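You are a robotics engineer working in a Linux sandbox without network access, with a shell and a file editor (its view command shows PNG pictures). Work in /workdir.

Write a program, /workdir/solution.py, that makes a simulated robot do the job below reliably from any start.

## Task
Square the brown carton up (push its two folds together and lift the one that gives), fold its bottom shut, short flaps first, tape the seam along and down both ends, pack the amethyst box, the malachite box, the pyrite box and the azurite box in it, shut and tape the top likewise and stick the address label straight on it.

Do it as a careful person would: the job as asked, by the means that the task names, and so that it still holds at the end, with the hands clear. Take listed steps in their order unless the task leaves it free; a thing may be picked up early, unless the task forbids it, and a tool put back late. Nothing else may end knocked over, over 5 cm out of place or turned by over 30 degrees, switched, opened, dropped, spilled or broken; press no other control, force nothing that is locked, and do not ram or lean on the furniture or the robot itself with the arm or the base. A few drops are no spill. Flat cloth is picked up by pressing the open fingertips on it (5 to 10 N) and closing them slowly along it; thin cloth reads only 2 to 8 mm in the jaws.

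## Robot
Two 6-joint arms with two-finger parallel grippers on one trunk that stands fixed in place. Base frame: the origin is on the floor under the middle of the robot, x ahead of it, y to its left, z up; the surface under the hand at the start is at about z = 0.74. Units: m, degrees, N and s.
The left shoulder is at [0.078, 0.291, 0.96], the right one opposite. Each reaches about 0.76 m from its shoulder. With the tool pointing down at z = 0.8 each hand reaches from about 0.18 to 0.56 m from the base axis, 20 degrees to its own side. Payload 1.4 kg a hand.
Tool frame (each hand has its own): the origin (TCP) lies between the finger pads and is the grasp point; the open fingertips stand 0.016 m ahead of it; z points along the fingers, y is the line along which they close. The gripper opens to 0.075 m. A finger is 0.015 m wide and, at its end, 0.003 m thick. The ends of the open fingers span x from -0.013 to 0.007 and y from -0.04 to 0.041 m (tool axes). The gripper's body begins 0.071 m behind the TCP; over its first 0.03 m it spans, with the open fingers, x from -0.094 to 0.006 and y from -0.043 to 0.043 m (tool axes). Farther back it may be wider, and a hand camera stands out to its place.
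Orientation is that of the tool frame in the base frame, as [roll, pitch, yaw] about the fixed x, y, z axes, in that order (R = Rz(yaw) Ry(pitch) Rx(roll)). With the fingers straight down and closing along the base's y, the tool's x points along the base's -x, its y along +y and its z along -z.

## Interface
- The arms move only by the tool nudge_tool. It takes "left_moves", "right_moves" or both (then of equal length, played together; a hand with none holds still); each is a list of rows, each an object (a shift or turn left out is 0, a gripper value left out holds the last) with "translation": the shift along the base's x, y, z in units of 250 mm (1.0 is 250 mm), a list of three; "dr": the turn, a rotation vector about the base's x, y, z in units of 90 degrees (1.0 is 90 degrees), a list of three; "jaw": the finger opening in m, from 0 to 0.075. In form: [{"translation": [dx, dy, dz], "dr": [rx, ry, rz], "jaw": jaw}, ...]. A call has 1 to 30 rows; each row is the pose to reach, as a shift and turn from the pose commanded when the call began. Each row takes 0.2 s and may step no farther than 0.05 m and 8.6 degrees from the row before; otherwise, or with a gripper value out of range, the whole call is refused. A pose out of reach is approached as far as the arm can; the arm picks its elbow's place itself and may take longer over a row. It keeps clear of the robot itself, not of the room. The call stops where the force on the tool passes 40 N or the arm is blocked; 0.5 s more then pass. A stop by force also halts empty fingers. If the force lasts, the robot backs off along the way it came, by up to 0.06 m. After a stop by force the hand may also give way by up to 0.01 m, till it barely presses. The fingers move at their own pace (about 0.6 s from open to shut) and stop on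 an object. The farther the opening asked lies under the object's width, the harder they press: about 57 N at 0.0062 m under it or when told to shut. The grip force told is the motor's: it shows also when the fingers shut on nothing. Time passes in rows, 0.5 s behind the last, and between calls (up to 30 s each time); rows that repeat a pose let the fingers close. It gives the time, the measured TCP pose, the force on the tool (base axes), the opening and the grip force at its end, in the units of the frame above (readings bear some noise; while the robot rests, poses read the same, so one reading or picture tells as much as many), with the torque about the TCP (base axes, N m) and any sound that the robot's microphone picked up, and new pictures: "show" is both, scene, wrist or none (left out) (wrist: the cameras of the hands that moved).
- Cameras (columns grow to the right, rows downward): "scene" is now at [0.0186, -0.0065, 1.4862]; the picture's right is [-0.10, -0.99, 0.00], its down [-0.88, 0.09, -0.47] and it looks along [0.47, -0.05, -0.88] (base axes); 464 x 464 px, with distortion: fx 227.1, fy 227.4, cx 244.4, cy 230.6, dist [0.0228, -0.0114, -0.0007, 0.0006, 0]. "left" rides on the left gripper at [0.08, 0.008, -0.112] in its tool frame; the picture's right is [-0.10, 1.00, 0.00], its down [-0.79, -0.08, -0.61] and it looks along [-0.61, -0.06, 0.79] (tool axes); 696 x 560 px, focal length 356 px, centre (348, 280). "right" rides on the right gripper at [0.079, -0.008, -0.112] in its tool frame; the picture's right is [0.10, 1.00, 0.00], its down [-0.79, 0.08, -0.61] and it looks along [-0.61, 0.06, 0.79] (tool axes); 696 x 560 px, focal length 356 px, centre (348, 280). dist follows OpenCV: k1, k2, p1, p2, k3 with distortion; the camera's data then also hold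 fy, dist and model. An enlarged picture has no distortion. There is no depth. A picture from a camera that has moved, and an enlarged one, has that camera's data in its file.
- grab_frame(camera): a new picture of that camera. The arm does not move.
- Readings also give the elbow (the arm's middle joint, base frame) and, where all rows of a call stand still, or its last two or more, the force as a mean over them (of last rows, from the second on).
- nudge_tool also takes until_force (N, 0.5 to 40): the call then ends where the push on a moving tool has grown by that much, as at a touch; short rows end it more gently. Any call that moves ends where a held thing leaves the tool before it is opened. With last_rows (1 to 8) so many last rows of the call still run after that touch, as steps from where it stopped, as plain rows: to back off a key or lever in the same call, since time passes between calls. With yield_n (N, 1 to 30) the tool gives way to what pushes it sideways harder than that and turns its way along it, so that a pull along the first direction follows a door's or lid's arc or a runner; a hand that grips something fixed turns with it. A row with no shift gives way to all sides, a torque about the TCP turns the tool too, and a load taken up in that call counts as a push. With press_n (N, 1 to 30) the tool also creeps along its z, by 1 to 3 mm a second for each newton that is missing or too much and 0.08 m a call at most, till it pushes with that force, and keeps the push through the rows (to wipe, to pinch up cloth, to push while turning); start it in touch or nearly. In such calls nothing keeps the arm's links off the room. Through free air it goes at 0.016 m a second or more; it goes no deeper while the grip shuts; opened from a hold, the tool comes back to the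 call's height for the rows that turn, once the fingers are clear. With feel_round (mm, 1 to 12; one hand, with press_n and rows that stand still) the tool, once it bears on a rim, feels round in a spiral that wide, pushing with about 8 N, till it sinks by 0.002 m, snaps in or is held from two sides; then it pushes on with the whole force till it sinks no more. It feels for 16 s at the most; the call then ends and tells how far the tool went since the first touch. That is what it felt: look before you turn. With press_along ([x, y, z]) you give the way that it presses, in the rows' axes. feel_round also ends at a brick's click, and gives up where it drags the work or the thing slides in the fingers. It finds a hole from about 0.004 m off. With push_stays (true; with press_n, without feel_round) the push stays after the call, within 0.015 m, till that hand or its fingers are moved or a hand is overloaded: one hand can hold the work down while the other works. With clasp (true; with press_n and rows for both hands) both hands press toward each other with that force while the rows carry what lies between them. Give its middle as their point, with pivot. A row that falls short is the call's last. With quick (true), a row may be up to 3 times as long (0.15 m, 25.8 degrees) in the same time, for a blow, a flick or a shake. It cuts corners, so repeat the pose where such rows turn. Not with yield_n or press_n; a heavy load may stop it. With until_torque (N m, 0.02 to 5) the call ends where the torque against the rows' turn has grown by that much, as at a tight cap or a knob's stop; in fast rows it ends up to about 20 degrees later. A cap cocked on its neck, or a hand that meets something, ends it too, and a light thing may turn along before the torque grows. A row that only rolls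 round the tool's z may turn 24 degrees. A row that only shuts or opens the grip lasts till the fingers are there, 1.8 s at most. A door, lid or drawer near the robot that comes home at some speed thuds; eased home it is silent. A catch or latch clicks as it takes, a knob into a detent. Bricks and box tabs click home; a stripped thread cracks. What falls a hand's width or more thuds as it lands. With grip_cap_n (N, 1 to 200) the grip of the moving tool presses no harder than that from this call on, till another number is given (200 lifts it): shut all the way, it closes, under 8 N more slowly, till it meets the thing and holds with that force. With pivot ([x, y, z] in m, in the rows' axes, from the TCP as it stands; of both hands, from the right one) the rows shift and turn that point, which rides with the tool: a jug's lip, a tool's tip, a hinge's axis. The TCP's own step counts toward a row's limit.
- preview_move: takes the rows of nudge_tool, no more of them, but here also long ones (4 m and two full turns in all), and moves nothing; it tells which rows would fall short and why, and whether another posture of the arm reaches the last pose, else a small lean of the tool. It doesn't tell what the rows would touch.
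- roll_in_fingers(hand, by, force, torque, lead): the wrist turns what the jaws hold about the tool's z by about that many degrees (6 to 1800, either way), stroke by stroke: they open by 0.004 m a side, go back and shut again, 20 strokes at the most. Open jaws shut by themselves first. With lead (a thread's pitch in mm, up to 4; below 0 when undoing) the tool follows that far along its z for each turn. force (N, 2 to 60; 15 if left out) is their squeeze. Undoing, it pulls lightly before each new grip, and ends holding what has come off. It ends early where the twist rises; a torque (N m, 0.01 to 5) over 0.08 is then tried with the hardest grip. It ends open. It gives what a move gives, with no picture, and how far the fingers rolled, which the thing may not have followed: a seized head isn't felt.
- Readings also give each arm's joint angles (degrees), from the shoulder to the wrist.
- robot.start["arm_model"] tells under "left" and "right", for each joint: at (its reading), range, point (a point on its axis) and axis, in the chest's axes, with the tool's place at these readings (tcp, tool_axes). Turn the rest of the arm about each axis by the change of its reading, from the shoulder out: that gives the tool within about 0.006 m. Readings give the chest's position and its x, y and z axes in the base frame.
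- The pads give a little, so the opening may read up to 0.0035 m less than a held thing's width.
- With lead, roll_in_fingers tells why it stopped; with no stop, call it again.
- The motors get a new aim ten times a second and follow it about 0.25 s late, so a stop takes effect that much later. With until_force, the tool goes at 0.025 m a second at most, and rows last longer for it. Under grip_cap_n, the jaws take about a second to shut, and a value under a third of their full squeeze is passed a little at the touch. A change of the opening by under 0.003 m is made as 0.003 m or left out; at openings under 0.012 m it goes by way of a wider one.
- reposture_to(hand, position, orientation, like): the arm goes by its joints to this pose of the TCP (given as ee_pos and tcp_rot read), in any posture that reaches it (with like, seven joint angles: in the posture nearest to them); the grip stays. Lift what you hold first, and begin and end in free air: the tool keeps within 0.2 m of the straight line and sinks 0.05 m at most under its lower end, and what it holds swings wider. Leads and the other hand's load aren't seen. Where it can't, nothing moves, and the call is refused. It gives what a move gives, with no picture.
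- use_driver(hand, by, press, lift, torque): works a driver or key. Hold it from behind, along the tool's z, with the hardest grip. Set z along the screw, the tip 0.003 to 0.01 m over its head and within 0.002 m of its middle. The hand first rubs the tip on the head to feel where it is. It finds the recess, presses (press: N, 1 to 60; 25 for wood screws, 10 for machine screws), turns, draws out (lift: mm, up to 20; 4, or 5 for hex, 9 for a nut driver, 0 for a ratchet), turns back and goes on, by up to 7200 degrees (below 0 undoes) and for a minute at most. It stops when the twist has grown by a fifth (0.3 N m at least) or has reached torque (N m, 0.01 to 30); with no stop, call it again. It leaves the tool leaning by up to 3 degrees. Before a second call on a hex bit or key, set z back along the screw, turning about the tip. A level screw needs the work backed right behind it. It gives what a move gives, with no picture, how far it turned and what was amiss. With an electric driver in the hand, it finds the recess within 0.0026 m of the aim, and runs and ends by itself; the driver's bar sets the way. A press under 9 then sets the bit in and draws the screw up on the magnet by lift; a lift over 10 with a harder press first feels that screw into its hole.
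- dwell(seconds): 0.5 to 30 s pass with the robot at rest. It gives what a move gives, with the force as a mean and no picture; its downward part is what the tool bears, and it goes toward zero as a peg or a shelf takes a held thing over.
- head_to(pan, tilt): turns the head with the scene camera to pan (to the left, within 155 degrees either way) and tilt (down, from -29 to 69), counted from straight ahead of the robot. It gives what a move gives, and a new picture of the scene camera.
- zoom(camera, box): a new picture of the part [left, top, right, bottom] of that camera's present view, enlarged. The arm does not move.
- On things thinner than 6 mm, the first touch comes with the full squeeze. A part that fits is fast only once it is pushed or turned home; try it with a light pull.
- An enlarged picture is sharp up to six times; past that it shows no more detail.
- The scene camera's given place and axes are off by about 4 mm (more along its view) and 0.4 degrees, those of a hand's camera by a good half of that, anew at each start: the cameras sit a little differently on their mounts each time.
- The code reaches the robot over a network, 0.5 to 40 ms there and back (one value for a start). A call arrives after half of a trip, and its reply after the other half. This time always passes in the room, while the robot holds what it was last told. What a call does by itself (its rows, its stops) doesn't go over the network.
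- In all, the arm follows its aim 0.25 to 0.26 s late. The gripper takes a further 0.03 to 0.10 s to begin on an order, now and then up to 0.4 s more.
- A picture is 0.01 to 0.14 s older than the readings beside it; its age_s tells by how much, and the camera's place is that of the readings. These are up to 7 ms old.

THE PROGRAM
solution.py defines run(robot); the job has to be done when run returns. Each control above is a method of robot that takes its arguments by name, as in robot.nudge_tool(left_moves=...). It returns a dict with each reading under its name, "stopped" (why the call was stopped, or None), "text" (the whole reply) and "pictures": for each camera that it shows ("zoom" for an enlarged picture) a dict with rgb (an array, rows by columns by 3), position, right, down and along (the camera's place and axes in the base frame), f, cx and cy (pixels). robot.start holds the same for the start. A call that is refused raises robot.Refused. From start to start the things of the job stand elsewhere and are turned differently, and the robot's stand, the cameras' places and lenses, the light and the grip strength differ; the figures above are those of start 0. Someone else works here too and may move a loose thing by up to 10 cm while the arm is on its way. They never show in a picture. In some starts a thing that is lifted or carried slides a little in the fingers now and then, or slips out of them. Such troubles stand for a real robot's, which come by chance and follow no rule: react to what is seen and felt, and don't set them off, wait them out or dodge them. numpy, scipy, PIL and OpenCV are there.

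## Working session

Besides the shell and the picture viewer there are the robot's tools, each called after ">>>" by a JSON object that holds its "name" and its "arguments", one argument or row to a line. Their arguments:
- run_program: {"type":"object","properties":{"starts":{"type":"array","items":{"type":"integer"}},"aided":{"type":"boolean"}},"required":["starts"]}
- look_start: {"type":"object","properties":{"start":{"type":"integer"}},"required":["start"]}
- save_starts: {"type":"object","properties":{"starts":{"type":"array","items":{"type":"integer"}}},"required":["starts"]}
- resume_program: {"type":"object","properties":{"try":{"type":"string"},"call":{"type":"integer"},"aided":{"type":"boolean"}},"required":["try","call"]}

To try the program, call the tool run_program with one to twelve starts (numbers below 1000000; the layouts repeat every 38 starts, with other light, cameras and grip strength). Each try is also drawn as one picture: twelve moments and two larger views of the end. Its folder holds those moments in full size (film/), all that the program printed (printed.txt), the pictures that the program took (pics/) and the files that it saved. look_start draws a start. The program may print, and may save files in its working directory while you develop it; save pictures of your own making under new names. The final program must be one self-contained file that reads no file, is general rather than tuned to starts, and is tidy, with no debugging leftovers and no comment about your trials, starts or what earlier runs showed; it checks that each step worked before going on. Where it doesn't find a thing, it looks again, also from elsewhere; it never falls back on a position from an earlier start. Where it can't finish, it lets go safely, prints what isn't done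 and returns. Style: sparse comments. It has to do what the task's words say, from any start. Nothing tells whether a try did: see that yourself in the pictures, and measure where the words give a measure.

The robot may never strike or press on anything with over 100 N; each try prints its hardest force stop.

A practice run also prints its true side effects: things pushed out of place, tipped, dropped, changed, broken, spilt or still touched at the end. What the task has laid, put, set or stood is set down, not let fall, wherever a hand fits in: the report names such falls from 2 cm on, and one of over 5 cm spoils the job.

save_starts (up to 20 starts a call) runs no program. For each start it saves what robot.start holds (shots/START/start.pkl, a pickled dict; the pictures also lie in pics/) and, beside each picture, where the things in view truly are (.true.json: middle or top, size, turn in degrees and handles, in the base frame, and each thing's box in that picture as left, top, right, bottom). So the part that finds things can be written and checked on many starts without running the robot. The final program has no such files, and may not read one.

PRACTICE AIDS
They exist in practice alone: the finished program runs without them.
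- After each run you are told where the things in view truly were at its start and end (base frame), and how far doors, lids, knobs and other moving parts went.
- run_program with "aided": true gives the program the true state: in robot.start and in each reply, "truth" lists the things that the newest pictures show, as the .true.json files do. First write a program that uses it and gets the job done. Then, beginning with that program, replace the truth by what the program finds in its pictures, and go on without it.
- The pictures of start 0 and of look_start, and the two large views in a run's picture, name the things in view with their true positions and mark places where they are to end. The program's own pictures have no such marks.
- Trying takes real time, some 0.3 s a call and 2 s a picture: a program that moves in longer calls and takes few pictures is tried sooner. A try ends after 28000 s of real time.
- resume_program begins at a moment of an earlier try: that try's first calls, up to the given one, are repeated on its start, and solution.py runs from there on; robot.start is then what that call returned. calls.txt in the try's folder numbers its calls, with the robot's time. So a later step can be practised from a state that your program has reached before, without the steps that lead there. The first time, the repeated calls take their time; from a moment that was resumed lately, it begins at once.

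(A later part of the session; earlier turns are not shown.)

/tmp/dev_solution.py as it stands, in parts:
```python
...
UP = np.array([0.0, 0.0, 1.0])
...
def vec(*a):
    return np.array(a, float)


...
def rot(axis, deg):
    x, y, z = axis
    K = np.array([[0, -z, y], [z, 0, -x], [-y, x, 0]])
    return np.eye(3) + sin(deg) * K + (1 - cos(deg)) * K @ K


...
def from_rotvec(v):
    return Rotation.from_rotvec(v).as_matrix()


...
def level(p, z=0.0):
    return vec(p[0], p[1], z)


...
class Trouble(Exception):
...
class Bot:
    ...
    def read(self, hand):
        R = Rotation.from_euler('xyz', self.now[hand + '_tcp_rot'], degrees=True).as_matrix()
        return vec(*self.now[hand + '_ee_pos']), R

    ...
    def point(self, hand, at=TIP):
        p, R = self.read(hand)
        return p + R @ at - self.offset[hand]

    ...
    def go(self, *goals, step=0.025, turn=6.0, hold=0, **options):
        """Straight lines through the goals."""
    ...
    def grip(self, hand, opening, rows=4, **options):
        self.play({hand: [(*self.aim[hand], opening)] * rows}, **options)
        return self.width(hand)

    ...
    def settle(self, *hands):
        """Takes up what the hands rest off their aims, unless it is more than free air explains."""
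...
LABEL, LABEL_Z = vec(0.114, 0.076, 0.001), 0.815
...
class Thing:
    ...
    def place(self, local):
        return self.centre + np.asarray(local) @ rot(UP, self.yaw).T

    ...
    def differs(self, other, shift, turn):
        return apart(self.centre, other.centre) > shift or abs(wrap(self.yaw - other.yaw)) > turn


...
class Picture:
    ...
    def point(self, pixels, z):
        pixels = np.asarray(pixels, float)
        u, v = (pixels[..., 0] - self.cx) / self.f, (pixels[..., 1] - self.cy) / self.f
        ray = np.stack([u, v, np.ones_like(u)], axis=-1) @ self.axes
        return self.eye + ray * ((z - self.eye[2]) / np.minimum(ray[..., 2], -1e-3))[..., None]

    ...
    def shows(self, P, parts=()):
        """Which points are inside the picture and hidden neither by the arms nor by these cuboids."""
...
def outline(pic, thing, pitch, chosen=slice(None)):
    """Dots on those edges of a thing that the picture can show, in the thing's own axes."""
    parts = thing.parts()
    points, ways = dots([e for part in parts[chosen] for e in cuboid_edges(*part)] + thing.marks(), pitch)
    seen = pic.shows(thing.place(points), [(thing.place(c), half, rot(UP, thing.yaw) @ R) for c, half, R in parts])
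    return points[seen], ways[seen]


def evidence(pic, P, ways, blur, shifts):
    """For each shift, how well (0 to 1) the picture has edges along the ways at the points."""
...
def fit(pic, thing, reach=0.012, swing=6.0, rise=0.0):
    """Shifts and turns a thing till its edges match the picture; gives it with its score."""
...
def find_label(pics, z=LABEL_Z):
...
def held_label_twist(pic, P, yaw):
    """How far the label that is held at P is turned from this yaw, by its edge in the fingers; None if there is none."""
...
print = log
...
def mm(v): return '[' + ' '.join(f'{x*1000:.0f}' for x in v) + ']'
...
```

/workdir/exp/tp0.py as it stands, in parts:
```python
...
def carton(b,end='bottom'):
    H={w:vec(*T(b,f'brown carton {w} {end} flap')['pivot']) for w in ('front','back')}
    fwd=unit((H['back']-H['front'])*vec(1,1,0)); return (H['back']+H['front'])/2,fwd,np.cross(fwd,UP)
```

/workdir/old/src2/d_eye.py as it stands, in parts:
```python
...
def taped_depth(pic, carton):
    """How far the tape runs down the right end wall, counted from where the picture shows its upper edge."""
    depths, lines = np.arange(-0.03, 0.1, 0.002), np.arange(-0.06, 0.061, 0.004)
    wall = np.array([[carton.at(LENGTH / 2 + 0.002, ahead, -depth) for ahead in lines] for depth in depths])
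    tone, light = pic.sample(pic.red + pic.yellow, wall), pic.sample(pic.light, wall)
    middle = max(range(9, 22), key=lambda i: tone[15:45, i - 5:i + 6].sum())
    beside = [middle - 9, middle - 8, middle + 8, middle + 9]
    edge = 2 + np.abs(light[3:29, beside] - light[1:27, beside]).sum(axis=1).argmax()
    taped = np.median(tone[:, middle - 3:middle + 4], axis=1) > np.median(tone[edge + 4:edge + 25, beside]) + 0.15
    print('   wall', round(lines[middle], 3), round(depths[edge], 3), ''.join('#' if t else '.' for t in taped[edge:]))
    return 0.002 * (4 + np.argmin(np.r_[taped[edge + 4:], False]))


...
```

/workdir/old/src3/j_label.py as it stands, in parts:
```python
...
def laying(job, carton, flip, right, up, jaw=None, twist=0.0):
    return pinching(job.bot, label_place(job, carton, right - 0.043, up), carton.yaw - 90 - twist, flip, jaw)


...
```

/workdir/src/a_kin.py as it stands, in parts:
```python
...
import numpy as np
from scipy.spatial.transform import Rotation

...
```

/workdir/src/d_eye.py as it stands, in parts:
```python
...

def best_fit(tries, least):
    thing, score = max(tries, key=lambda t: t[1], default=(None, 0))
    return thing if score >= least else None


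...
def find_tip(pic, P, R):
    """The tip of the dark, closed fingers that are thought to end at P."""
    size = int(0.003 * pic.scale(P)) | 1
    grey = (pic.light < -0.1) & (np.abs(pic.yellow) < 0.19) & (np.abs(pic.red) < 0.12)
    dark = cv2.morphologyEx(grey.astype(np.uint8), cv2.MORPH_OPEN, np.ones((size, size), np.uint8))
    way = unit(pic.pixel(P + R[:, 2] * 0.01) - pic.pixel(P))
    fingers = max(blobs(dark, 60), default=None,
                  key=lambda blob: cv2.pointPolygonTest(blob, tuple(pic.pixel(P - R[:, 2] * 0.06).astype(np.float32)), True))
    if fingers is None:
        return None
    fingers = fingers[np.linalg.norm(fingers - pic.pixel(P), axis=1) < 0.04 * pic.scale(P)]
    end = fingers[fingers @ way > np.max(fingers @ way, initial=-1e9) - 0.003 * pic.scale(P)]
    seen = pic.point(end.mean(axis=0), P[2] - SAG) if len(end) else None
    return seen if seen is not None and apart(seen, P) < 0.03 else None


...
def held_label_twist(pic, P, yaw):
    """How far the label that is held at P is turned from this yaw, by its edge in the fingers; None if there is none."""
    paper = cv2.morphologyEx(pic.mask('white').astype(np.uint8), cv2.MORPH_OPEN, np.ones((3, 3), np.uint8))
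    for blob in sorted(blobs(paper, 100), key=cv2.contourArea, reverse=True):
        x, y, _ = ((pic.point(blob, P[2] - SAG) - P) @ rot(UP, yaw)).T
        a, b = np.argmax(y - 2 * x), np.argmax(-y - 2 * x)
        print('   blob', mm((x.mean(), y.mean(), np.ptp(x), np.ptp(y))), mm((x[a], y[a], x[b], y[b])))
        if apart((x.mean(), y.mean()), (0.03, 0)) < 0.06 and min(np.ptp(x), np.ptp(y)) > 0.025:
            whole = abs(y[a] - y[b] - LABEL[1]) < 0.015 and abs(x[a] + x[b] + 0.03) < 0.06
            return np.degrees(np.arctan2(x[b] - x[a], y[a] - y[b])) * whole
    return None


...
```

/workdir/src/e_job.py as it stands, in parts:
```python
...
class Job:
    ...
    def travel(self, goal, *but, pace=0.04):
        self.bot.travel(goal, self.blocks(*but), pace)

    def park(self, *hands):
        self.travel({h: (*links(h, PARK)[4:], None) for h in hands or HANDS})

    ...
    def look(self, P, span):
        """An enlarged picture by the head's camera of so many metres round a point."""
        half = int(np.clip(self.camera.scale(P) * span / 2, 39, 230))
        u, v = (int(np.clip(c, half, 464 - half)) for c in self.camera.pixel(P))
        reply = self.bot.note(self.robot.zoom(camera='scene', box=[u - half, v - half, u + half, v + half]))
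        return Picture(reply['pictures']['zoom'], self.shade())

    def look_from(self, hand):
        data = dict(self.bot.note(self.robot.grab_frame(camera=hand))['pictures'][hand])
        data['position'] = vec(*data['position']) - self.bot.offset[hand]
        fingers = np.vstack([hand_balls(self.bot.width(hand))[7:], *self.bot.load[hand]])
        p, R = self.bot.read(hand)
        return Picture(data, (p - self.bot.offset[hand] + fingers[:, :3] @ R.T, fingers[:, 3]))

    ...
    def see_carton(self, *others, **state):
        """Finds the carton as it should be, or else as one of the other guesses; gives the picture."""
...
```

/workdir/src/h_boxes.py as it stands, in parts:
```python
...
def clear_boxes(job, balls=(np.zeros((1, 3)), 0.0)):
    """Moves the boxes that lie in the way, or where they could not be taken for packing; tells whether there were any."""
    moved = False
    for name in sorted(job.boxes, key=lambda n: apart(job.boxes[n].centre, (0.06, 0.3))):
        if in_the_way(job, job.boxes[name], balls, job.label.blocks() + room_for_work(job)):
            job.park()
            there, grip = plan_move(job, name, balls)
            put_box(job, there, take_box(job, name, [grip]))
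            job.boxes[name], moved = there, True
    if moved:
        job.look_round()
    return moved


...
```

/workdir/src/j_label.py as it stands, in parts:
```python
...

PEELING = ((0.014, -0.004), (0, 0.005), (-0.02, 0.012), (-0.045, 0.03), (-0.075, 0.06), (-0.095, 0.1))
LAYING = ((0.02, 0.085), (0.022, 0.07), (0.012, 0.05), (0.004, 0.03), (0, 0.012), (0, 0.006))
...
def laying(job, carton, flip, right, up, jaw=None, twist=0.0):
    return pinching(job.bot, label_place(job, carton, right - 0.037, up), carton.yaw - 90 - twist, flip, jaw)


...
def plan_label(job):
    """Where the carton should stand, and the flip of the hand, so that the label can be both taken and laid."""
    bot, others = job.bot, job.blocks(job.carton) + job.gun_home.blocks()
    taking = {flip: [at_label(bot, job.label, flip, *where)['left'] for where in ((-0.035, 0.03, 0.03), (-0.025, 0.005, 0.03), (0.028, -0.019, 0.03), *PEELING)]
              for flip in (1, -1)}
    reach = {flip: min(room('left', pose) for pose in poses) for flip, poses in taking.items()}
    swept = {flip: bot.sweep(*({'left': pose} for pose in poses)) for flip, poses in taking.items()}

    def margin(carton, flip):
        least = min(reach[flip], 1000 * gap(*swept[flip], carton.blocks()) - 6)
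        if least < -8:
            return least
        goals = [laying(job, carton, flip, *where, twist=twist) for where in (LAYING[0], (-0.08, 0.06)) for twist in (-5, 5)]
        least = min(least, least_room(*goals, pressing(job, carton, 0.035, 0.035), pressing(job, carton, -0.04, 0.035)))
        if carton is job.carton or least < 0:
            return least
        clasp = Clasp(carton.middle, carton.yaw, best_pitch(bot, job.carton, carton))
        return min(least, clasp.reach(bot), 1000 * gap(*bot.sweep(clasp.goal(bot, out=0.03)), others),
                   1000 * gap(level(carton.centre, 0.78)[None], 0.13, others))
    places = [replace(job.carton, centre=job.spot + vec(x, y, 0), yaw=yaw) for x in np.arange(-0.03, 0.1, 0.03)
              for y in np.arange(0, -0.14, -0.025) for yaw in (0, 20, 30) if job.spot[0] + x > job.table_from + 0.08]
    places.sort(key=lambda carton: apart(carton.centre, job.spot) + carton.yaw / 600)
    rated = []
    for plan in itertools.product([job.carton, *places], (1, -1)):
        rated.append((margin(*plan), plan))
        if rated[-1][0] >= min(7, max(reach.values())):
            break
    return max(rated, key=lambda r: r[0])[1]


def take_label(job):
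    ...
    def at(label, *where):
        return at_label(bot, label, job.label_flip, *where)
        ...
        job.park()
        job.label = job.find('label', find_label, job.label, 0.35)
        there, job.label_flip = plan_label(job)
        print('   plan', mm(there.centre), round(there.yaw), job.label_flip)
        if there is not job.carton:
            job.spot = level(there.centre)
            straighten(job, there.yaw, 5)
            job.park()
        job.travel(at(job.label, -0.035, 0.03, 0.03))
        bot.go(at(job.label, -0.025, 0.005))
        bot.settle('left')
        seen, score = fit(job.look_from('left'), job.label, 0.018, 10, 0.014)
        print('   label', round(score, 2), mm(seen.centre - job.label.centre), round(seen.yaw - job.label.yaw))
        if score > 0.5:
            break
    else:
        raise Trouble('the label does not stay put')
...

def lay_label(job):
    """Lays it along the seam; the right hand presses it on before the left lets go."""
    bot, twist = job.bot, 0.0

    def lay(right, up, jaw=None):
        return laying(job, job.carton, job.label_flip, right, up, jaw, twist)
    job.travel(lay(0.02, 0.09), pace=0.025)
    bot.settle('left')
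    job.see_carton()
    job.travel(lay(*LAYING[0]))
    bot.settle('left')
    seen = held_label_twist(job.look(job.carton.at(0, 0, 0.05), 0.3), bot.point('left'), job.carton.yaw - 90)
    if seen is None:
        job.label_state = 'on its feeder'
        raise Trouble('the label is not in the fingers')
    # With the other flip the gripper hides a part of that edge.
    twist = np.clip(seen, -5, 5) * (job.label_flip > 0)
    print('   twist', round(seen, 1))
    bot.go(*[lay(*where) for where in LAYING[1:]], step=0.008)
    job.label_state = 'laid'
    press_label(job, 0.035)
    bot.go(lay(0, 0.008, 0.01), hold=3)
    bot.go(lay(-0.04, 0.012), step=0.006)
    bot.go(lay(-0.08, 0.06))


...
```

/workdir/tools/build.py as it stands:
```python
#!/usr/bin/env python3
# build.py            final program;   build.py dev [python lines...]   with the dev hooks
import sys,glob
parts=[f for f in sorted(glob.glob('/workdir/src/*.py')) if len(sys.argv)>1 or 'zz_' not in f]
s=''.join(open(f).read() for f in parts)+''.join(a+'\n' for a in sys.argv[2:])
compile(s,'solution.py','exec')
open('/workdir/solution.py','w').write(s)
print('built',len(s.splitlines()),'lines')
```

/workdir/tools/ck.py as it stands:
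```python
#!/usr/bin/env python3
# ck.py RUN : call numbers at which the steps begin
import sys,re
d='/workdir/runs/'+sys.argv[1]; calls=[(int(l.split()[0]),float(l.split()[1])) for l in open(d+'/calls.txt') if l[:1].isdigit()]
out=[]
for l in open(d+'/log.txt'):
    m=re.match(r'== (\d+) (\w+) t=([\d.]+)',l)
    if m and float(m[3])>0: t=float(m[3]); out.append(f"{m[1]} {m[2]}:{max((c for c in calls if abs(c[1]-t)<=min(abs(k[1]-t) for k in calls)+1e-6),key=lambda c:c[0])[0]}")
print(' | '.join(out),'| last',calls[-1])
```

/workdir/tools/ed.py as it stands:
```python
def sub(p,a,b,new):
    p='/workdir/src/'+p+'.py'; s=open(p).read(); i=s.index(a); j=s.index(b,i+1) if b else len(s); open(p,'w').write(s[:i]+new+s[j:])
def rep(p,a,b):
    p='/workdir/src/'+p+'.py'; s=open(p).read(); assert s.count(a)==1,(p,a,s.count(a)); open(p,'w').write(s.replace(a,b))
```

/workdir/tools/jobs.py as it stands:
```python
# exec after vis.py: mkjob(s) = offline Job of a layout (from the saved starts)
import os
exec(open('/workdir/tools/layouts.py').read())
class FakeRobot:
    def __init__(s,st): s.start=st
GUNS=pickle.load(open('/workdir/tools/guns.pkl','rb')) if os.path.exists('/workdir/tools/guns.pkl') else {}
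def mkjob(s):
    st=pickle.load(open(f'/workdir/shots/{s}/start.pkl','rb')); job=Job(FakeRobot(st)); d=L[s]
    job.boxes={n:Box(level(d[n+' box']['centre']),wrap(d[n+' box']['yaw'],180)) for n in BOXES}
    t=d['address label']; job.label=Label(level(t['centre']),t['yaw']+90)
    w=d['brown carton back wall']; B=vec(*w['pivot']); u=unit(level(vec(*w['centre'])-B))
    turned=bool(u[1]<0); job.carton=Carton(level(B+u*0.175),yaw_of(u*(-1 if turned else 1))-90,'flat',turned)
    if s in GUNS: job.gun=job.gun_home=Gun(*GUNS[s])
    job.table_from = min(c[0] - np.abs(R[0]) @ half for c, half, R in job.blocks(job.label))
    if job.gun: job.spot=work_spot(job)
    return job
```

```bash
cd /workdir && python3 - <<'E'
exec(open('tools/ed.py').read())
rep('a_kin', "from scipy.spatial", "from scipy.optimize import minimize\nfrom scipy.spatial")
rep('d_eye', "def best_fit(", '''def fit_tilted(pic, thing, pivot):
    """Refines a fit for one point of the thing, allowing for a camera that is not tilted as it reads."""
    points, ways = outline(pic, thing, 0.004)

    def misfit(x, blur):
        R = rot(UP, thing.yaw) @ from_rotvec(np.radians(x[3:]))
        return -evidence(pic, thing.place(pivot) + x[:3] / 1000 + (points - pivot) @ R.T, ways @ R.T, blur / 1000, np.zeros((1, 3)))[0]
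    x = np.zeros(6)
    for blur in (1.5, 0.7, 0.7, 0.3):
        x = minimize(misfit, x, (blur,), 'Nelder-Mead', options={'initial_simplex': x + np.eye(7, 6) * 2 * blur}).x
    return replace(thing, centre=thing.place(pivot) + x[:3] / 1000 - rot(UP, thing.yaw + x[5]) @ pivot, yaw=thing.yaw + x[5])


def best_fit(''')
rep('j_label', "PEELING = ((0.014, -0.004), (0, 0.005),", "NEARING = ((-0.035, 0.03, 0.03), (-0.03, 0.015, 0.03), (-0.018, 0.01, 0.03), (0.016, -0.008, 0.03))\nPEELING = ((0.012, 0.002), (0, 0.007),")
rep('j_label', "for where in ((-0.035, 0.03, 0.03), (-0.025, 0.005, 0.03), (0.028, -0.019, 0.03), *PEELING)]\n              for flip in (1, -1)}", "for where in NEARING + PEELING] for flip in (1, -1)}")
rep('j_label', "right - 0.037", "right - 0.04")
sub('j_label', "        job.travel(at(job.label, -0.035", "def lay_label", '''        job.travel(at(job.label, *NEARING[0]))
        bot.go(at(job.label, *NEARING[1]))
        bot.settle('left')
        seen, score = fit(job.look_from('left'), job.label, 0.018, 10, 0.014)
        print('   label', round(score, 2), mm(seen.centre - job.label.centre), round(seen.yaw - job.label.yaw))
        if score > 0.5:
            break
    else:
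        raise Trouble('the label does not stay put')
    bot.go(at(seen, *NEARING[2]))
    bot.settle('left')
    pic = job.look_from('left')
    first = seen
    seen = fit_tilted(pic, fit(pic, seen, 0.008, 4, 0.008)[0], vec(-LABEL[0] / 2, 0, LABEL_Z))
    print('   label', mm((seen.centre - first.centre) @ rot(UP, seen.yaw)), round(seen.yaw - first.yaw))
    inward, up, jaw = NEARING[3]
    for less in (0, 0.008):
        bot.go(at(seen, inward - less, up + less / 2, jaw), step=0.008, hold=1)
        bot.settle('left')
        if bot.grip('left', 0, rows=6, grip_cap_n=200) < 0.003:
            break
        bot.grip('left', jaw)
    else:
        raise Trouble('the fingers catch on the feeder')
    job.label_state = 'held'
    bot.go(*[at(seen, *where) for where in PEELING], step=0.01)


''')
sub('j_label', "    job.see_carton()\n    job.travel(lay(*LAYING[0]))", "    bot.go(*[lay(*where) for where in LAYING[1:]]", '''    if find_label([job.look(level(job.label.centre, LABEL_Z), 0.3)]) is not None:
        job.label_state = 'on its feeder'
        raise Trouble('the label did not come off its feeder')
    job.see_carton()
    job.travel(lay(*LAYING[0]))
    bot.settle('left')
    # With the other flip the gripper hides the label.
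    if job.label_flip > 0:
        twist = np.clip(held_label_twist(job.look(job.carton.at(0, 0, 0.05), 0.3), bot.point('left'), job.carton.yaw - 90), -5, 5)
    print('   twist', round(twist, 1))
''')
rep('d_eye', 'by its edge in the fingers; None if there is none."""', 'if its edge in the fingers shows."""')
rep('d_eye', "* whole\n    return None", "* whole\n    return 0.0")
E
sed -n '/^def lay_label/,/^def press_label/p' src/j_label.py; for s in 13 19 29 9 3; do python3 tools/ck.py 096_start$s | tr '|' '\n' | grep "16 "; done;  for s in 5 21; do python3 tools/ck.py 093_start$s | tr '|' '\n' | grep "16 "; done; python3 tools/build.py dev
```

```text
def lay_label(job):
    """Lays it along the seam; the right hand presses it on before the left lets go."""
    bot, twist = job.bot, 0.0

    def lay(right, up, jaw=None):
        return laying(job, job.carton, job.label_flip, right, up, jaw, twist)
    job.travel(lay(0.02, 0.09), pace=0.025)
    bot.settle('left')
    if find_label([job.look(level(job.label.centre, LABEL_Z), 0.3)]) is not None:
        job.label_state = 'on its feeder'
        raise Trouble('the label did not come off its feeder')
    job.see_carton()
    job.travel(lay(*LAYING[0]))
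    bot.settle('left')
    # With the other flip the gripper hides the label.
    if job.label_flip > 0:
        twist = np.clip(held_label_twist(job.look(job.carton.at(0, 0, 0.05), 0.3), bot.point('left'), job.carton.yaw - 90), -5, 5)
    print('   twist', round(twist, 1))
    bot.go(*[lay(*where) for where in LAYING[1:]], step=0.008)
    job.label_state = 'laid'
    press_label(job, 0.035)
    bot.go(lay(0, 0.008, 0.01), hold=3)
    bot.go(lay(-0.04, 0.012), step=0.006)
    bot.go(lay(-0.08, 0.06))


def press_label(job, right):
 16 stick_label:650 
 16 stick_label:635 
 16 stick_label:584 
 16 stick_label:669 
 2 square_up:16 
 16 stick_label:601 
 2 square_up:16 
 14 turn_round:516 
 16 stick_label:580 
 13 tape_end:516 
 16 stick_label:636 
built 2390 lines
```

```bash
cd /workdir && python3 - <<'E'
exec(open('tools/ed.py').read())
sub('j_label', "    if find_label([job.look(level(job.label.centre, LABEL_Z), 0.3)])", "    job.see_carton()\n    job.travel(lay(*LAYING[0]))", "    check_label_is_off(job)\n")
rep('j_label', "def lay_label(job):", '''def check_label_is_off(job):
    label = find_label([job.look(level(job.label.centre, LABEL_Z), 0.3)])
    if label is not None and not label.differs(job.label, 0.03, 15):
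        job.label_state = 'on its feeder'
        raise Trouble('the label did not come off its feeder')


def lay_label(job):''')
rep('j_label', "    job.park()\n    label = find_label([job.see", "    job.park()\n    check_label_is_off(job)\n    label = find_label([job.see")
E
python3 tools/build.py dev
```

```text
built 2396 lines
```

>>> {"name": "resume_program", "arguments": {
  "try": "096_start29",
  "call": 584,
  "aided": true
}}

```text
start 29: the program ran to its end; ended at 1229 s after 62 calls; force stops 0; side effects: none; picture: runs/099_start29/film.png
truly, at the start (base frame, m): brown carton middle [0.348, -0.161, 0.742], turned -98.0 degrees; amethyst box middle [0.332, 0.025, 0.757], turned -64.0 degrees; brown carton inside top [0.307, -0.155, 0.813], turned -98.0 degrees; malachite box middle [0.297, 0.13, 0.757], turned -144.0 degrees; pyrite box middle [0.521, -0.126, 0.757], turned -167.0 degrees; azurite box middle [0.46, 0.181, 0.757], turned -94.0 degrees; address label middle [0.521, 0.026, 0.815], turned -74.0 degrees; brown carton left bottom flap middle [0.274, -0.115, 0.748], turned to 0.0 degrees (shut 90.0, open 0.0); brown carton front bottom flap middle [0.265, -0.149, 0.742], turned to 0.0 degrees (shut 90.0, open 0.0); brown carton left wall middle [0.353, -0.127, 0.748], turned to 2.0 degrees (shut 90.0, open 0.0); brown carton back bottom flap middle [0.245, -0.288, 0.751], turned to 0.0 degrees (shut 90.0, open 0.0); brown carton back wall middle [0.328, -0.3, 0.751], turned to 178.0 degrees (shut 90.0, open 0.0); brown carton left top flap middle [0.432, -0.138, 0.748], turned to 0.0 degrees (shut 90.0, open 0.0); brown carton front top flap middle [0.431, -0.174, 0.742], turned to 0.0 degrees (shut 90.0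, open 0.0); brown carton back top flap middle [0.411, -0.312, 0.751], turned to 0.0 degrees (shut 90.0, open 0.0); label feeder middle [0.546, 0.034, 0.777], turned -74.0 degrees
truly, at the end (base frame, m): brown carton middle [0.375, -0.167, 0.79], turned -60.0 degrees; address label middle [0.324, -0.192, 0.843], turned -153.0 degrees; brown carton back wall middle [0.252, -0.241, 0.79], turned to 90.8 degrees (shut 90.0, open 0.0); brown carton back top flap middle [0.283, -0.223, 0.838], turned to 90.7 degrees (shut 90.0, open 0.0); brown carton right top flap middle [0.35, -0.266, 0.827], turned to 100.8 degrees (shut 90.0, open 0.0); brown carton right wall middle [0.368, -0.296, 0.79], turned to 89.2 degrees (shut 90.0, open 0.0); brown carton back bottom flap middle [0.283, -0.223, 0.742], turned to 90.0 degrees (shut 90.0, open 0.0); red tape gun middle [0.434, -0.539, 0.769], turned 22.0 degrees; brown carton front top flap middle [0.345, -0.185, 0.837], turned to 91.0 degrees (shut 90.0, open 0.0); brown carton left top flap middle [0.278, -0.141, 0.827], turned to 102.1 degrees (shut 90.0, open 0.0); brown carton left wall middle [0.26, -0.112, 0.79], turned to 89.2 degrees (shut 90.0, open 0.0)
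truly, parts that move: brown carton left bottom flap turns from 90 (shut) to 0 (open) degrees: 0 at the start, 0 to 164.8 on the way, 89.7 at the end; brown carton front bottom flap turns from 90 (shut) to 0 (open) degrees: 0 at the start, -0.5 to 91.2 on the way, 90 at the end; brown carton left wall turns from 90 (shut) to 0 (open) degrees: 2 at the start, 2 to 135 on the way, 89.2 at the end; brown carton back bottom flap turns from 90 (shut) to 0 (open) degrees: 0 at the start, -10.4 to 90.1 on the way, 90 at the end; brown carton back wall turns from 90 (shut) to 0 (open) degrees: 178 at the start, 45 to 178 on the way, 90.8 at the end; brown carton left top flap turns from 90 (shut) to 0 (open) degrees: 0 at the start, 0 to 162.9 on the way, 102.1 at the end; brown carton front top flap turns from 90 (shut) to 0 (open) degrees: 0 at the start, -1.6 to 91.2 on the way, 91 at the end; brown carton back top flap turns from 90 (shut) to 0 (open) degrees: 0 at the start, -7.3 to 90.7 on the way, 90.7 at the end
```

```bash
cd /workdir && cat runs/099_start29/log.txt | cut -c1-150 | tail -20; grep -E "take_label" runs/099_start29/moves.txt | tail -9 | cut -c1-90; cat /tmp/dry1.txt /tmp/dry2.txt; ps aux | grep dry.py | head
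```

```text
resumed /workdir/runs/096_start29/ck_16.pkl
== 16 stick_label t=1136.0
   plan [310 -210 0] 30 -1
  1142 see hover<take_by_ends<slide<s up[344 -157] y-1 s0 sc0.48 err[0 -2] C[347 -157 790] y-91 t90 W89 B90/?/?/90 T103/101/91/91
  1151 see slide<straighten<take_labe up[310 -203] y31 s0 sc0.43 err[0 -1] C[314 -204 790] y-60 t90 W89 B90/?/90/? T103/101/91/91
   label 0.7 [1 7 -11] 3
   label [1 -1 2] -1
  1179 see lay_label<stick_label up[311 -205] y31 s0 sc0.50 err[1 -2] C[314 -204 790] y-60 t90 W89 B90/?/90/? T103/101/91/91
   twist 0.0
   !! reach lay_label<stick_label left 0 [ 68.  23. 132. -29.  97. -85.]
  1209 see stick_label up[310 -203] y30 s0 sc0.52 err[0 -1] C[314 -204 790] y-60 t90 W? B?/?/90/90 T102/101/91/91
   stuck ('[11 12 27]', -93)
== 17 return_gun t=1209.3
   gun 0.74 [18 10 -12] -5
end 1228.7 C[314 -204 790] y-60 t90 W? B?/?/90/90 T102/101/91/91
1161 travel<travel<take_label<stick l[425 -1 847] e[-2 -2 1] w30  C[314 -204 834] y-60 t90
1162 take_label<stick_label l[430 -2 833] e[-3 -4 1] w30  C[314 -204 834] y-60 t90 W89 B90
1163 settle<take_label<stick_label l[432 3 831] e[0 1 -1] w30  C[314 -204 834] y-60 t90 W8
1164 take_label<stick_label l[446 10 814] e[-0 2 -2] w30  C[314 -204 834] y-60 t90 W89 B90
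1164 settle<take_label<stick_label l[447 8 816] e[1 0 0] w30  C[314 -204 834] y-60 t90 W89
1167 take_label<stick_label l[480 19 802] e[0 0 3] w30  C[314 -204 834] y-60 t90 W89 B90/?
1167 settle<take_label<stick_label l[479 17 799] e[-0 -2 -0] w30  C[314 -204 834] y-60 t90
1169 grip<take_label<stick_label l[484 19 816] e[4 -1 16] w0  C[314 -204 790] y-60 t90 W89
1174 take_label<stick_label l[375 -18 898] e[0 0 -9] w0  C[314 -204 790] y-60 t90 W89 B90/
0 gun [ 534 -539    5] edge 0.2 spot [ 0.35 -0.13] 36s 
     reach left lay_label<stick_label (-3, [71, 29, 122, -25, 99, -83])
1 gun [ 516 -538    3] edge 0.25 spot [ 0.37 -0.07] 35s
2 gun [ 599 -492   11] edge 0.35 spot [ 0.43 -0.06] 37s
3 gun [ 429. -450.  -14.] edge 0.25 spot [ 0.37 -0.11] 36s
4 gun [ 459 -404   11] edge 0.25 spot [ 0.37 -0.07] 36s
5 gun [ 515 -501    3] edge 0.25 spot [ 0.37 -0.11] 35s
6 gun [ 350 -520   20] edge 0.2 spot [ 0.37 -0.11] 36s
7 gun [ 479 -500   35] edge 0.25 spot [ 0.34 -0.14] 36s 
     reach left lay_label<stick_label (-3, [66, 17, 143, -34, 95, -86])
8 gun [ 571 -428   32] edge 0.3 spot [ 0.39 -0.07] 34s
9 gun [ 430 -580   20] edge 0.2 spot [ 0.35 -0.13] 23s
10 gun [ 564 -498  -14] edge 0.3 spot [ 0.4  -0.08] 34s
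   moves gun first Gun(centre=array([ 0.5 , -0.53,  0.  ]), yaw=42)
11 gun [ 373. -527.   14.] edge 0.2 spot [ 0.37 -0.12] 38s
12 gun [ 517 -420   35] edge 0.25 spot [ 0.37 -0.1 ] 34s
   moves gun first Gun(centre=array([ 0.44, -0.53,  0.  ]), yaw=42)
13 gun [ 350. -525.   34.] edge 0.2 spot [ 0.37 -0.11] 35s
14 gun [ 514 -523    3] edge 0.3 spot [ 0.4  -0.08] 34s
   moves gun first Gun(centre=array([ 0.47, -0.53,  0.  ]), yaw=42)
15 gun [ 462. -483.   34.] edge 0.25 spot [ 0.35 -0.13] 36s
16 gun [ 360 -540    0] edge 0.2 spot [ 0.37 -0.08] 36s
   moves gun first Gun(centre=array([ 0.44, -0.41,  0.  ]), yaw=42)
17 gun [ 392 -324    4] edge 0.2 spot [ 0.37 -0.07] 35s
18 gun [ 460 -500   12] edge 0.25 spot [ 0.37 -0.07] 37s
19 gun [ 450 -550   20] edge 0.2 spot [ 0.37 -0.1 ] 35s
20 gun [ 594 -474   -7] edge 0.25 spot [ 0.37 -0.09] 37s
21 gun [ 589 -500    7] edge 0.3 spot [ 0.39 -0.12] 37s
22 gun [ 601. -548.   11.] edge 0.3 spot [ 0.38 -0.1 ] 34s
23 gun [ 389. -395.    6.] edge 0.2 spot [ 0.37 -0.07] 35s
24 gun [ 380 -470  -10] edge 0.2 spot [ 0.37 -0.11] 35s
25 gun [ 429 -457   11] edge 0.2 spot [ 0.37 -0.07] 32s
26 gun [ 430. -433.  -10.] edge 0.25 spot [ 0.37 -0.07] 34s
27 gun [ 470 -440   11] edge 0.25 spot [ 0.37 -0.07] 33s
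28 gun [ 571. -437.   23.] edge 0.25 spot [ 0.37 -0.07] 20s
29 gun [ 460 -530   18] edge 0.2 spot [ 0.35 -0.13] 36s 
     reach left lay_label<stick_label (1, [70, 28, 124, -26, 98, -84])
30 gun [ 350 -520  -10] edge 0.2 spot [ 0.36 -0.11] 35s
31 gun [ 470 -350   20] edge 0.25 spot [ 0.37 -0.07] 33s
32 gun [ 571. -472.    5.] edge 0.3 spot [ 0.38 -0.07] 33s
33 gun [ 520 -447   11] edge 0.3 spot [ 0.39 -0.07] 33s
34 gun [ 558 -540    8] edge 0.35 spot [ 0.43 -0.06] 34s
35 gun [ 563. -374.   30.] edge 0.25 spot [ 0.37 -0.07] 20s
36 gun [ 558. -503.  -12.] edge 0.25 spot [ 0.37 -0.07] 20s
37 gun [ 412. -518.  -14.] edge 0.25 spot [ 0.37 -0.07] 33s
agent    21389  0.0  0.0   4320  2652 ?        S    03:06   0:00 grep dry.py
```

>>> {"name": "resume_program", "arguments": {
  "try": "093_start5",
  "call": 580,
  "aided": true
}}

```text
start 5: the program ran to its end; ended at 1221 s after 63 calls; force stops 0; side effects: none; picture: runs/100_start5/film.png
truly, at the start (base frame, m): brown carton middle [0.43, -0.167, 0.742], turned -114.0 degrees; amethyst box middle [0.354, 0.035, 0.757], turned -78.0 degrees; brown carton inside top [0.392, -0.149, 0.813], turned -114.0 degrees; malachite box middle [0.306, 0.141, 0.757], turned 119.0 degrees; pyrite box middle [0.466, 0.047, 0.757], turned -21.0 degrees; azurite box middle [0.398, 0.19, 0.757], turned 116.0 degrees; address label middle [0.577, 0.094, 0.815], turned -77.0 degrees; brown carton left bottom flap middle [0.372, -0.102, 0.748], turned to 0.0 degrees (shut 90.0, open 0.0); brown carton front bottom flap middle [0.354, -0.132, 0.742], turned to 0.0 degrees (shut 90.0, open 0.0); brown carton left wall middle [0.445, -0.135, 0.748], turned to 2.0 degrees (shut 90.0, open 0.0); brown carton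 back bottom flap middle [0.296, -0.26, 0.751], turned to 0.0 degrees (shut 90.0, open 0.0); brown carton back wall middle [0.373, -0.294, 0.751], turned to 178.0 degrees (shut 90.0, open 0.0); brown carton left top flap middle [0.518, -0.168, 0.748], turned to 0.0 degrees (shut 90.0, open 0.0); brown carton front top flap middle [0.507, -0.201, 0.742], turned to 0.0 degrees (shut 90.0, open 0.0); brown carton back top flap middle [0.449, -0.329, 0.751], turned to 0.0 degrees (shut 90.0, open 0.0); label feeder middle [0.602, 0.099, 0.777], turned -77.0 degrees
truly, at the end (base frame, m): brown carton middle [0.417, -0.102, 0.79], turned -74.0 degrees; address label middle [0.364, -0.128, 0.84], turned -169.0 degrees; brown carton right wall middle [0.378, -0.227, 0.79], turned to 87.4 degrees (shut 90.0, open 0.0); brown carton right top flap middle [0.367, -0.193, 0.828], turned to 100.6 degrees (shut 90.0, open 0.0); brown carton back wall middle [0.281, -0.146, 0.79], turned to 92.6 degrees (shut 90.0, open 0.0); brown carton back top flap middle [0.315, -0.137, 0.838], turned to 90.6 degrees (shut 90.0, open 0.0); red tape gun middle [0.489, -0.494, 0.769], turned 2.0 degrees
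truly, parts that move: brown carton left bottom flap turns from 90 (shut) to 0 (open) degrees: 0 at the start, 0 to 167.6 on the way, 89.7 at the end; brown carton front bottom flap turns from 90 (shut) to 0 (open) degrees: 0 at the start, 0 to 90.7 on the way, 90 at the end; brown carton left wall turns from 90 (shut) to 0 (open) degrees: 2 at the start, 2 to 135 on the way, 87.4 at the end; brown carton back bottom flap turns from 90 (shut) to 0 (open) degrees: 0 at the start, -10.3 to 90.6 on the way, 90 at the end; brown carton back wall turns from 90 (shut) to 0 (open) degrees: 178 at the start, 45 to 178 on the way, 92.6 at the end; brown carton left top flap turns from 90 (shut) to 0 (open) degrees: 0 at the start, 0 to 162.4 on the way, 98.7 at the end; brown carton front top flap turns from 90 (shut) to 0 (open) degrees: 0 at the start, -0.3 to 90.6 on the way, 90.6 at the end; brown carton back top flap turns from 90 (shut) to 0 (open) degrees: 0 at the start, -10.4 to 90.7 on the way, 90.6 at the end
```

```bash
cd /workdir && for r in runs/09[2-6]_start*; do n=$(grep -n "left the tool" $r/log.txt | grep -i "right" | head -3); [ -n "$n" ] && { echo "### $r"; echo "$n" | cut -c1-200; }; done; for r in 096_start5 096_start6 096_start9 096_start17 093_start7 093_start14 093_start33; do echo "## $r"; grep -n -B3 -A1 "draw_back" runs/$r/moves.txt | grep -B3 -m1 -A0 "draw_back" | cut -c1-130;  grep -i "thud" runs/$r/moves.txt | cut -c1-140; done
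```

```text
### runs/092_start8
46:  TROUBLE: a move ended early: stopped in row 4 (right hand): the held thing left the tool; the commanded pose is now the measured one
### runs/093_start14
108:  TROUBLE: a move ended early: stopped in row 1 (right hand): the held thing left the tool; the commanded pose is now the measured one
### runs/093_start17
6:  TROUBLE: a move ended early: stopped in row 7 (right hand): the held thing left the tool; the commanded pose is now the measured one
### runs/093_start33
33:  TROUBLE: a move ended early: stopped in row 16 (right hand): the held thing left the tool; the commanded pose is now the measured one
### runs/093_start7
6:  TROUBLE: a move ended early: stopped in row 5 (right hand): the held thing left the tool; the commanded pose is now the measured one
### runs/096_start17
106:  TROUBLE: a move ended early: stopped in row 20 (right hand): the held thing left the tool; the commanded pose is now the measured one
### runs/096_start5
99:  TROUBLE: a move ended early: stopped in row 11 (right hand): the held thing left the tool; the commanded pose is now the measured one
### runs/096_start6
49:  TROUBLE: a move ended early: stopped in row 24 (right hand): the held thing left the tool; the commanded pose is now the measured one
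### runs/096_start9
36:  TROUBLE: a move ended early: stopped in row 2 (right hand): the held thing left the tool; the commanded pose is now the measured one
## 096_start5
308-740 grip<take_box<pack l[469 45 762] e[1 -1 -0] w45  C[374 -103 790] y118 t90 W? B90/91/90/90 T?/-0/?/0 
309-742 take_box<pack l[461 50 802] e[-4 2 -16] w45  C[374 -103 790] y118 t90 W? B90/91/90/90 T?/-0/?/0 
310-748 travel<travel<stow<pack l[349 -37 994] e[0 0 0] w29  C[370 -102 790] y120 t90 W? B?/90/90/90 T-0/0/1/1 
311:750 draw_back<try_to<let_go_safely l[349 -37 1000] e[0 -0 1] w14  C[370 -102 790] y120 t90 W87 B?/90/?/90 T-0/0/1/1 
## 096_start6
56-149 settle<come_to_folds<push_open l[304 -41 803] e[-1 0 -0] w0 r[305 -445 806] e[0 -1 0] w12  C[340 -229 746] y-85 t0 W2 B0/?/
57-150 push_open<square_up l[289 -41 760] e[1 2 4] w0 r[322 -445 757] e[0 -0 -1] w12  C[340 -229 746] y-85 t0 W2 B0/?/0/0 T0/-0/?/
58-152 push_open<square_up l[288 -43 751] e[1 1 15] w0 r[323 -445 748] e[1 -0 10] w12  C[340 -229 746] y-85 t0 W2 B0/?/0/0 T0/-0/?
59:153 draw_back<try_to<let_go_safely l[288 -41 755] e[-1 2 -1] w0  C[340 -229 746] y-85 t0 W2 B0/?/0/0 T0/-0/?/? 
## 096_start9
150-341 set_on<stroke<tape_end r[360 -256 1121] e[3 3 22] w22 l[340 -127 917] e[29 -59 88] w38 R[67 4 21] C[353 -128 859] y-92 t90
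151-344 stroke<tape_end r[357 -319 1097] e[-7 -1 -34] w22 l[340 -127 917] e[29 -59 88] w38 R[129 -3 -3] C[353 -128 859] y-92 t90 W
152-346 bring<stroke<tape_end r[366 -321 1101] e[0 0 0] w0 l[342 -135 925] e[0 0 0] w38 R[129 38 0] C[353 -130 859] y-92 t90 W90 B
153:346 draw_back<try_to<let_go_safely l[339 -129 923] e[-3 5 -6] w38  C[353 -130 859] y-92 t90 W90 B101/101/91/91 T?/?/0/2 
## 096_start17
404-938 grip<take_gun<tape_end r[418 -462 742] e[1 -2 -0] w22  C[362 -74 790] y94 t90 W90 B90/?/90/90 T98/?/42/44 
405-940 take_gun<tape_end r[417 -461 769] e[-13 -4 -18] w22 R[293 194 -54] C[362 -74 790] y94 t90 W90 B90/?/90/90 T98/?/42/44 
406-944 travel<travel<stroke<tape_end r[444 -368 1086] e[0 0 0] w0 R[168 34 101] C[360 -58 790] y96 t90 W90 B90/?/?/? T98/?/42/44 
407:945 draw_back<try_to<let_go_safely l[148 483 932] e[-0 -1 -2] w0  C[360 -58 790] y96 t90 W90 B90/?/?/? T98/?/42/44 
## 093_start7
27-69 settle<take_box<clear_boxes<co r[642 -42 770] e[2 1 0] w68  C[460 -134 746] W2 B0/-0/0/0 T?/-0/?/0 
28-72 grip<take_box<clear_boxes<come r[643 -43 770] e[3 0 1] w52  C[460 -134 746] W2 B0/-0/0/0 T?/-0/?/0 
29-75 take_box<clear_boxes<come_to_f r[619 -45 813] e[0 0 0] w21  C[460 -134 746] W2 B0/-0/0/0 T?/-0/?/0 
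30:76 draw_back<try_to<let_go_safely l[143 489 934] e[-1 -1 -1] w66  C[460 -134 746] W2 B0/-0/0/0 T?/-0/?/0 
## 093_start14
361-849 stow<pack l[361 -22 829] e[-5 -8 46] w46  C[386 -70 790] y121 t89 W? B92/93/91/90 T?/-0/-1/1 
362-852 rise<stow<pack l[364 -54 945] e[0 3 -9] w45  C[386 -70 790] y121 t90 W90 B?/92/?/90 T1/-0/-1/1 
363-858 travel<travel<park<stow<pack l[130 486 929] e[-1 -1 -2] w45   y121 t90 W? B?/?/?/? T?/?/-1/? 
364:859 draw_back<try_to<let_go_safely l[129 483 931] e[-1 -3 -3] w45   y121 t90 W? B?/?/?/? T?/?/-1/? 
## 093_start33
132-338 travel<travel<put_gun<tape_end r[500 -489 783] e[-16 -2 -23] w22 R[304 270 -109] C[401 -72 859] y-92 t90 W? B?/102/?/91 T?
133-340 put_gun<tape_end r[508 -491 760] e[7 -2 5] w22 R[305 277 -126] C[401 -72 859] y-92 t90 W? B?/102/?/91 T?/-0/?/2 
134-342 grip<put_gun<tape_end r[509 -492 760] e[8 -2 6] w60  C[401 -72 859] y-92 t90 W? B?/102/?/91 T?/-0/?/2 
135:342 draw_back<try_to<let_go_safely l[151 495 937] e[-1 -4 -1] w35  C[401 -72 859] y-92 t90 W? B?/102/?/91 T?/-0/?/2 grep: runs/094_start0/log.txt: No such file or directory
```

```bash
cd /workdir && for r in 092_start8 096_start5 096_start6 096_start9 096_start17 093_start7 093_start14 093_start17 093_start33; do echo "## $r"; awk '{w=""; for(i=1;i<=NF;i++) if($i ~ /^r\[/){ for(j=i;j<=NF;j++) if($j ~ /^w[0-9]+$/){w=substr($j,2);break}} if(w!=""){ if(prev>=18 && prev<=24 && w<15){print pl2; print pl; print} prev=w+0; pl2=pl; pl=$0}}' runs/$r/moves.txt | cut -c1-135; done; grep -c take_gun runs/096_start{3,11,13,15,16,19,29,30}/moves.txt; sed -n '/== 3/,/== 4/p' runs/093_start14/log.txt | head -5
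```

```text
## 092_start8
464 find_bias<stroke<tape_end r[414 -164 1109] e[-2 2 -24] w22 R[22 3 9] C[395 -90 859] y93 t90 W89 B101/103/91/91 T?/-0/?/? 
466 find_bias<stroke<tape_end r[426 -304 1137] e[-3 4 -39] w22 R[167 4 37] C[395 -90 859] y93 t90 W89 B101/103/91/91 T?/-0/?/? 
468 stroke<tape_end r[428 -269 1109] e[0 0 0] w0 R[133 31 8] C[396 -91 859] y92 t90 W89 B102/103/91/91 T?/0/?/-2 
## 096_start5
872 fold_long_flaps l[422 10 878] e[-0 -1 -8] w20 r[312 -234 883] e[1 1 3] w20  C[363 -104 790] y76 t90 W89 B90/90/?/? T99/87/43/46 
877 travel<travel<park<fold_long_f l[147 491 925] e[0 -0 -6] w20 r[144 -493 931] e[-0 2 1] w20   y76 t90 W89 B90/?/?/? T99/?/43/? 
882 travel<travel<hover<take_by_en l[397 26 815] e[-2 3 -5] w0 r[335 -244 824] e[2 -1 4] w0  C[363 -104 790] y76 t90 W89 B90/90/?/? T99
906 grip<take_gun<tape_end r[500 -547 754] e[-0 -1 1] w22  C[371 -105 790] y84 t90 W89 B90/?/?/90 T99/?/?/? 
907 take_gun<tape_end r[499 -544 777] e[-15 -1 -28] w22 R[296 323 -48] C[371 -105 790] y84 t90 W89 B90/?/?/90 T99/?/?/46 
910 travel<travel<stroke<tape_end r[495 -472 991] e[0 0 0] w0 R[152 175 128] C[371 -105 790] y84 t90 W89 B90/?/?/? T99/?/43/46 
## 096_start6
391 fold_long_flaps l[332 14 951] e[2 -3 2] w20 r[384 -245 957] e[-1 1 3] w20  C[372 -107 859] y-93 t90 W88 B102/102/43/45 T0/-0/?/? 
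396 travel<travel<park<fold_long_f l[142 484 934] e[1 -1 3] w20 r[148 -499 935] e[1 -1 4] w20   y-93 t90 W? B?/102/43/? T?/-0/1/? 
401 travel<travel<hover<take_by_en l[363 18 890] e[1 -2 1] w0 r[381 -256 891] e[-2 -0 3] w0  C[372 -107 859] y-93 t90 W88 B102/102/43/4
557 grip<take_gun<tape_end r[419 -584 749] e[2 -1 -0] w22   y87 t90 W92 B101/?/?/? T0/?/?/? 
559 take_gun<tape_end r[420 -582 777] e[-9 -1 -21] w22 R[343 229 -114]  y87 t90 W92 B101/?/?/? T0/?/?/? 
564 travel<travel<stroke<tape_end r[396 -397 1167] e[0 0 0] w0 R[208 31 73] C[369 -104 859] y87 t90 W92 B101/102/91/91 T0/?/?/? 
## 096_start9
259 fold_long_flaps l[328 -0 941] e[2 -2 -2] w20 r[344 -271 954] e[-0 1 3] w20  C[352 -129 859] y-102 t90 W90 B101/100/45/45 T0/-0/?/? 
263 travel<travel<park<fold_long_f l[137 479 927] e[4 -2 -3] w20 r[141 -499 934] e[2 1 3] w20  C[352 -129 859] y-102 t90 W? B?/100/45/4
269 travel<travel<hover<take_by_en l[372 -2 890] e[1 2 1] w0 r[324 -274 889] e[-0 -1 1] w0  C[352 -129 859] y-102 t90 W90 B101/100/45/4
341 set_on<stroke<tape_end r[360 -256 1121] e[3 3 22] w22 l[340 -127 917] e[29 -59 88] w38 R[67 4 21] C[353 -128 859] y-92 t90 W90 B101
344 stroke<tape_end r[357 -319 1097] e[-7 -1 -34] w22 l[340 -127 917] e[29 -59 88] w38 R[129 -3 -3] C[353 -128 859] y-92 t90 W90 B101/1
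346 bring<stroke<tape_end r[366 -321 1101] e[0 0 0] w0 l[342 -135 925] e[0 0 0] w38 R[129 38 0] C[353 -130 859] y-92 t90 W90 B101/101/9
## 096_start17
855 travel<travel<park<fold_short_ l[149 486 931] e[0 2 -0] w74 r[154 -492 930] e[1 -5 -1] w75   y93 t90 W91 B90/?/?/? T98/?/1/? 
860 travel<travel<hover<take_by_en l[366 67 821] e[1 1 0] w18 r[374 -213 818] e[-2 -5 -2] w18  C[360 -74 790] y93 t90 W91 B90/90/?/? T9
861 settle<hover<take_by_ends<slid r[377 -207 820] e[0 1 -1] w0  C[360 -74 790] y93 t90 W91 B90/90/?/? T98/83/1/0 
908 fold_long_flaps l[320 50 886] e[-0 -1 -3] w20 r[420 -189 895] e[-1 2 5] w20  C[362 -74 790] y104 t90 W90 B90/90/?/? T98/86/42/44 
912 travel<travel<park<fold_long_f l[149 480 930] e[1 -5 -1] w20 r[153 -485 936] e[-0 1 5] w20   y104 t90 W90 B?/?/?/? T98/?/42/? 
917 travel<travel<hover<take_by_en l[343 60 823] e[3 -1 2] w0 r[402 -203 827] e[-1 3 6] w0  C[362 -74 790] y104 t90 W90 B90/90/?/? T98/
938 grip<take_gun<tape_end r[418 -462 742] e[1 -2 -0] w22  C[362 -74 790] y94 t90 W90 B90/?/90/90 T98/?/42/44 
940 take_gun<tape_end r[417 -461 769] e[-13 -4 -18] w22 R[293 194 -54] C[362 -74 790] y94 t90 W90 B90/?/90/90 T98/?/42/44 
944 travel<travel<stroke<tape_end r[444 -368 1086] e[0 0 0] w0 R[168 34 101] C[360 -58 790] y96 t90 W90 B90/?/?/? T98/?/42/44 
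## 093_start7
72 grip<take_box<clear_boxes<come r[643 -43 770] e[3 0 1] w52  C[460 -134 746] W2 B0/-0/0/0 T?/-0/?/0 
75 take_box<clear_boxes<come_to_f r[619 -45 813] e[0 0 0] w21  C[460 -134 746] W2 B0/-0/0/0 T?/-0/?/0 
79 draw_back<try_to<let_go_safely r[618 -42 816] e[-0 1 -2] w0  C[460 -134 746] W2 B0/-0/0/0 T?/-0/?/0 
## 093_start14
294 fold_long_flaps l[360 66 939] e[2 -3 -4] w20 r[419 -194 957] e[2 2 3] w20  C[410 -85 859] y-93 t90 W90 B100/97/45/45 T1/0/?/? 
298 travel<travel<park<fold_long_f l[137 483 930] e[6 -4 -1] w20 r[140 -485 932] e[3 2 2] w20   y-93 t90 W? B?/97/?/? T?/0/?/? 
303 travel<travel<hover<take_by_en l[404 53 890] e[-1 -1 1] w0 r[406 -220 891] e[0 1 2] w0  C[410 -85 859] y-93 t90 W90 B100/97/45/45 T
1031 travel<travel<stroke<tape_end r[423 -330 1082] e[-4 1 -41] w22 R[211 5 49] C[396 -72 790] y94 t90 W90 B90/?/90/? T98/100/44/45 
1033 stroke<tape_end r[427 -290 1022] e[1 1 -23] w23 R[174 26 -11] C[396 -72 790] y94 t90 W90 B90/?/90/? T98/100/44/45 
1038 draw_back<try_to<let_go_safely r[429 -291 1033] e[-0 -1 -4] w0  C[394 -42 790] y97 t90 W90 B90/?/90/90 T98/100/44/45 
## 093_start17
## 093_start33
367 grip<take_gun<tape_end r[515 -497 753] e[2 -3 1] w22  C[401 -72 859] y-92 t90 W? B?/102/?/91 T?/-0/?/2 
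368 take_gun<tape_end r[515 -496 778] e[-13 -4 -25] w22 R[303 277 -114] C[401 -72 859] y-92 t90 W? B?/102/?/91 T?/-0/?/2 
372 travel<travel<stroke<tape_end r[508 -390 1064] e[0 0 0] w0 R[141 86 65] C[401 -72 859] y-92 t90 W? B101/102/89/91 T?/-0/?/2 
runs/096_start3/moves.txt:38
runs/096_start11/moves.txt:19
runs/096_start13/moves.txt:33
runs/096_start15/moves.txt:0
runs/096_start16/moves.txt:21
runs/096_start19/moves.txt:28
runs/096_start29/moves.txt:30
runs/096_start30/moves.txt:0
== 3 stand_up t=174.9
  181 see hover<raise_up<stand_up ly[413 -101] y-6 s-3 sc0.62 err[2 -2] C[422 -100 814] y-96 t0 W92 B0/-0/1/0 T1/?/?/0
  208 see recognise<raise_up<stand_u bo[393 -71] y0 s-3 sc0.59 err[4 -1] C[398 -70 859] y-90 t90 W88 B0/-0/1/1 T1/?/?/0
== 4 fold_short_flaps t=207.5
```

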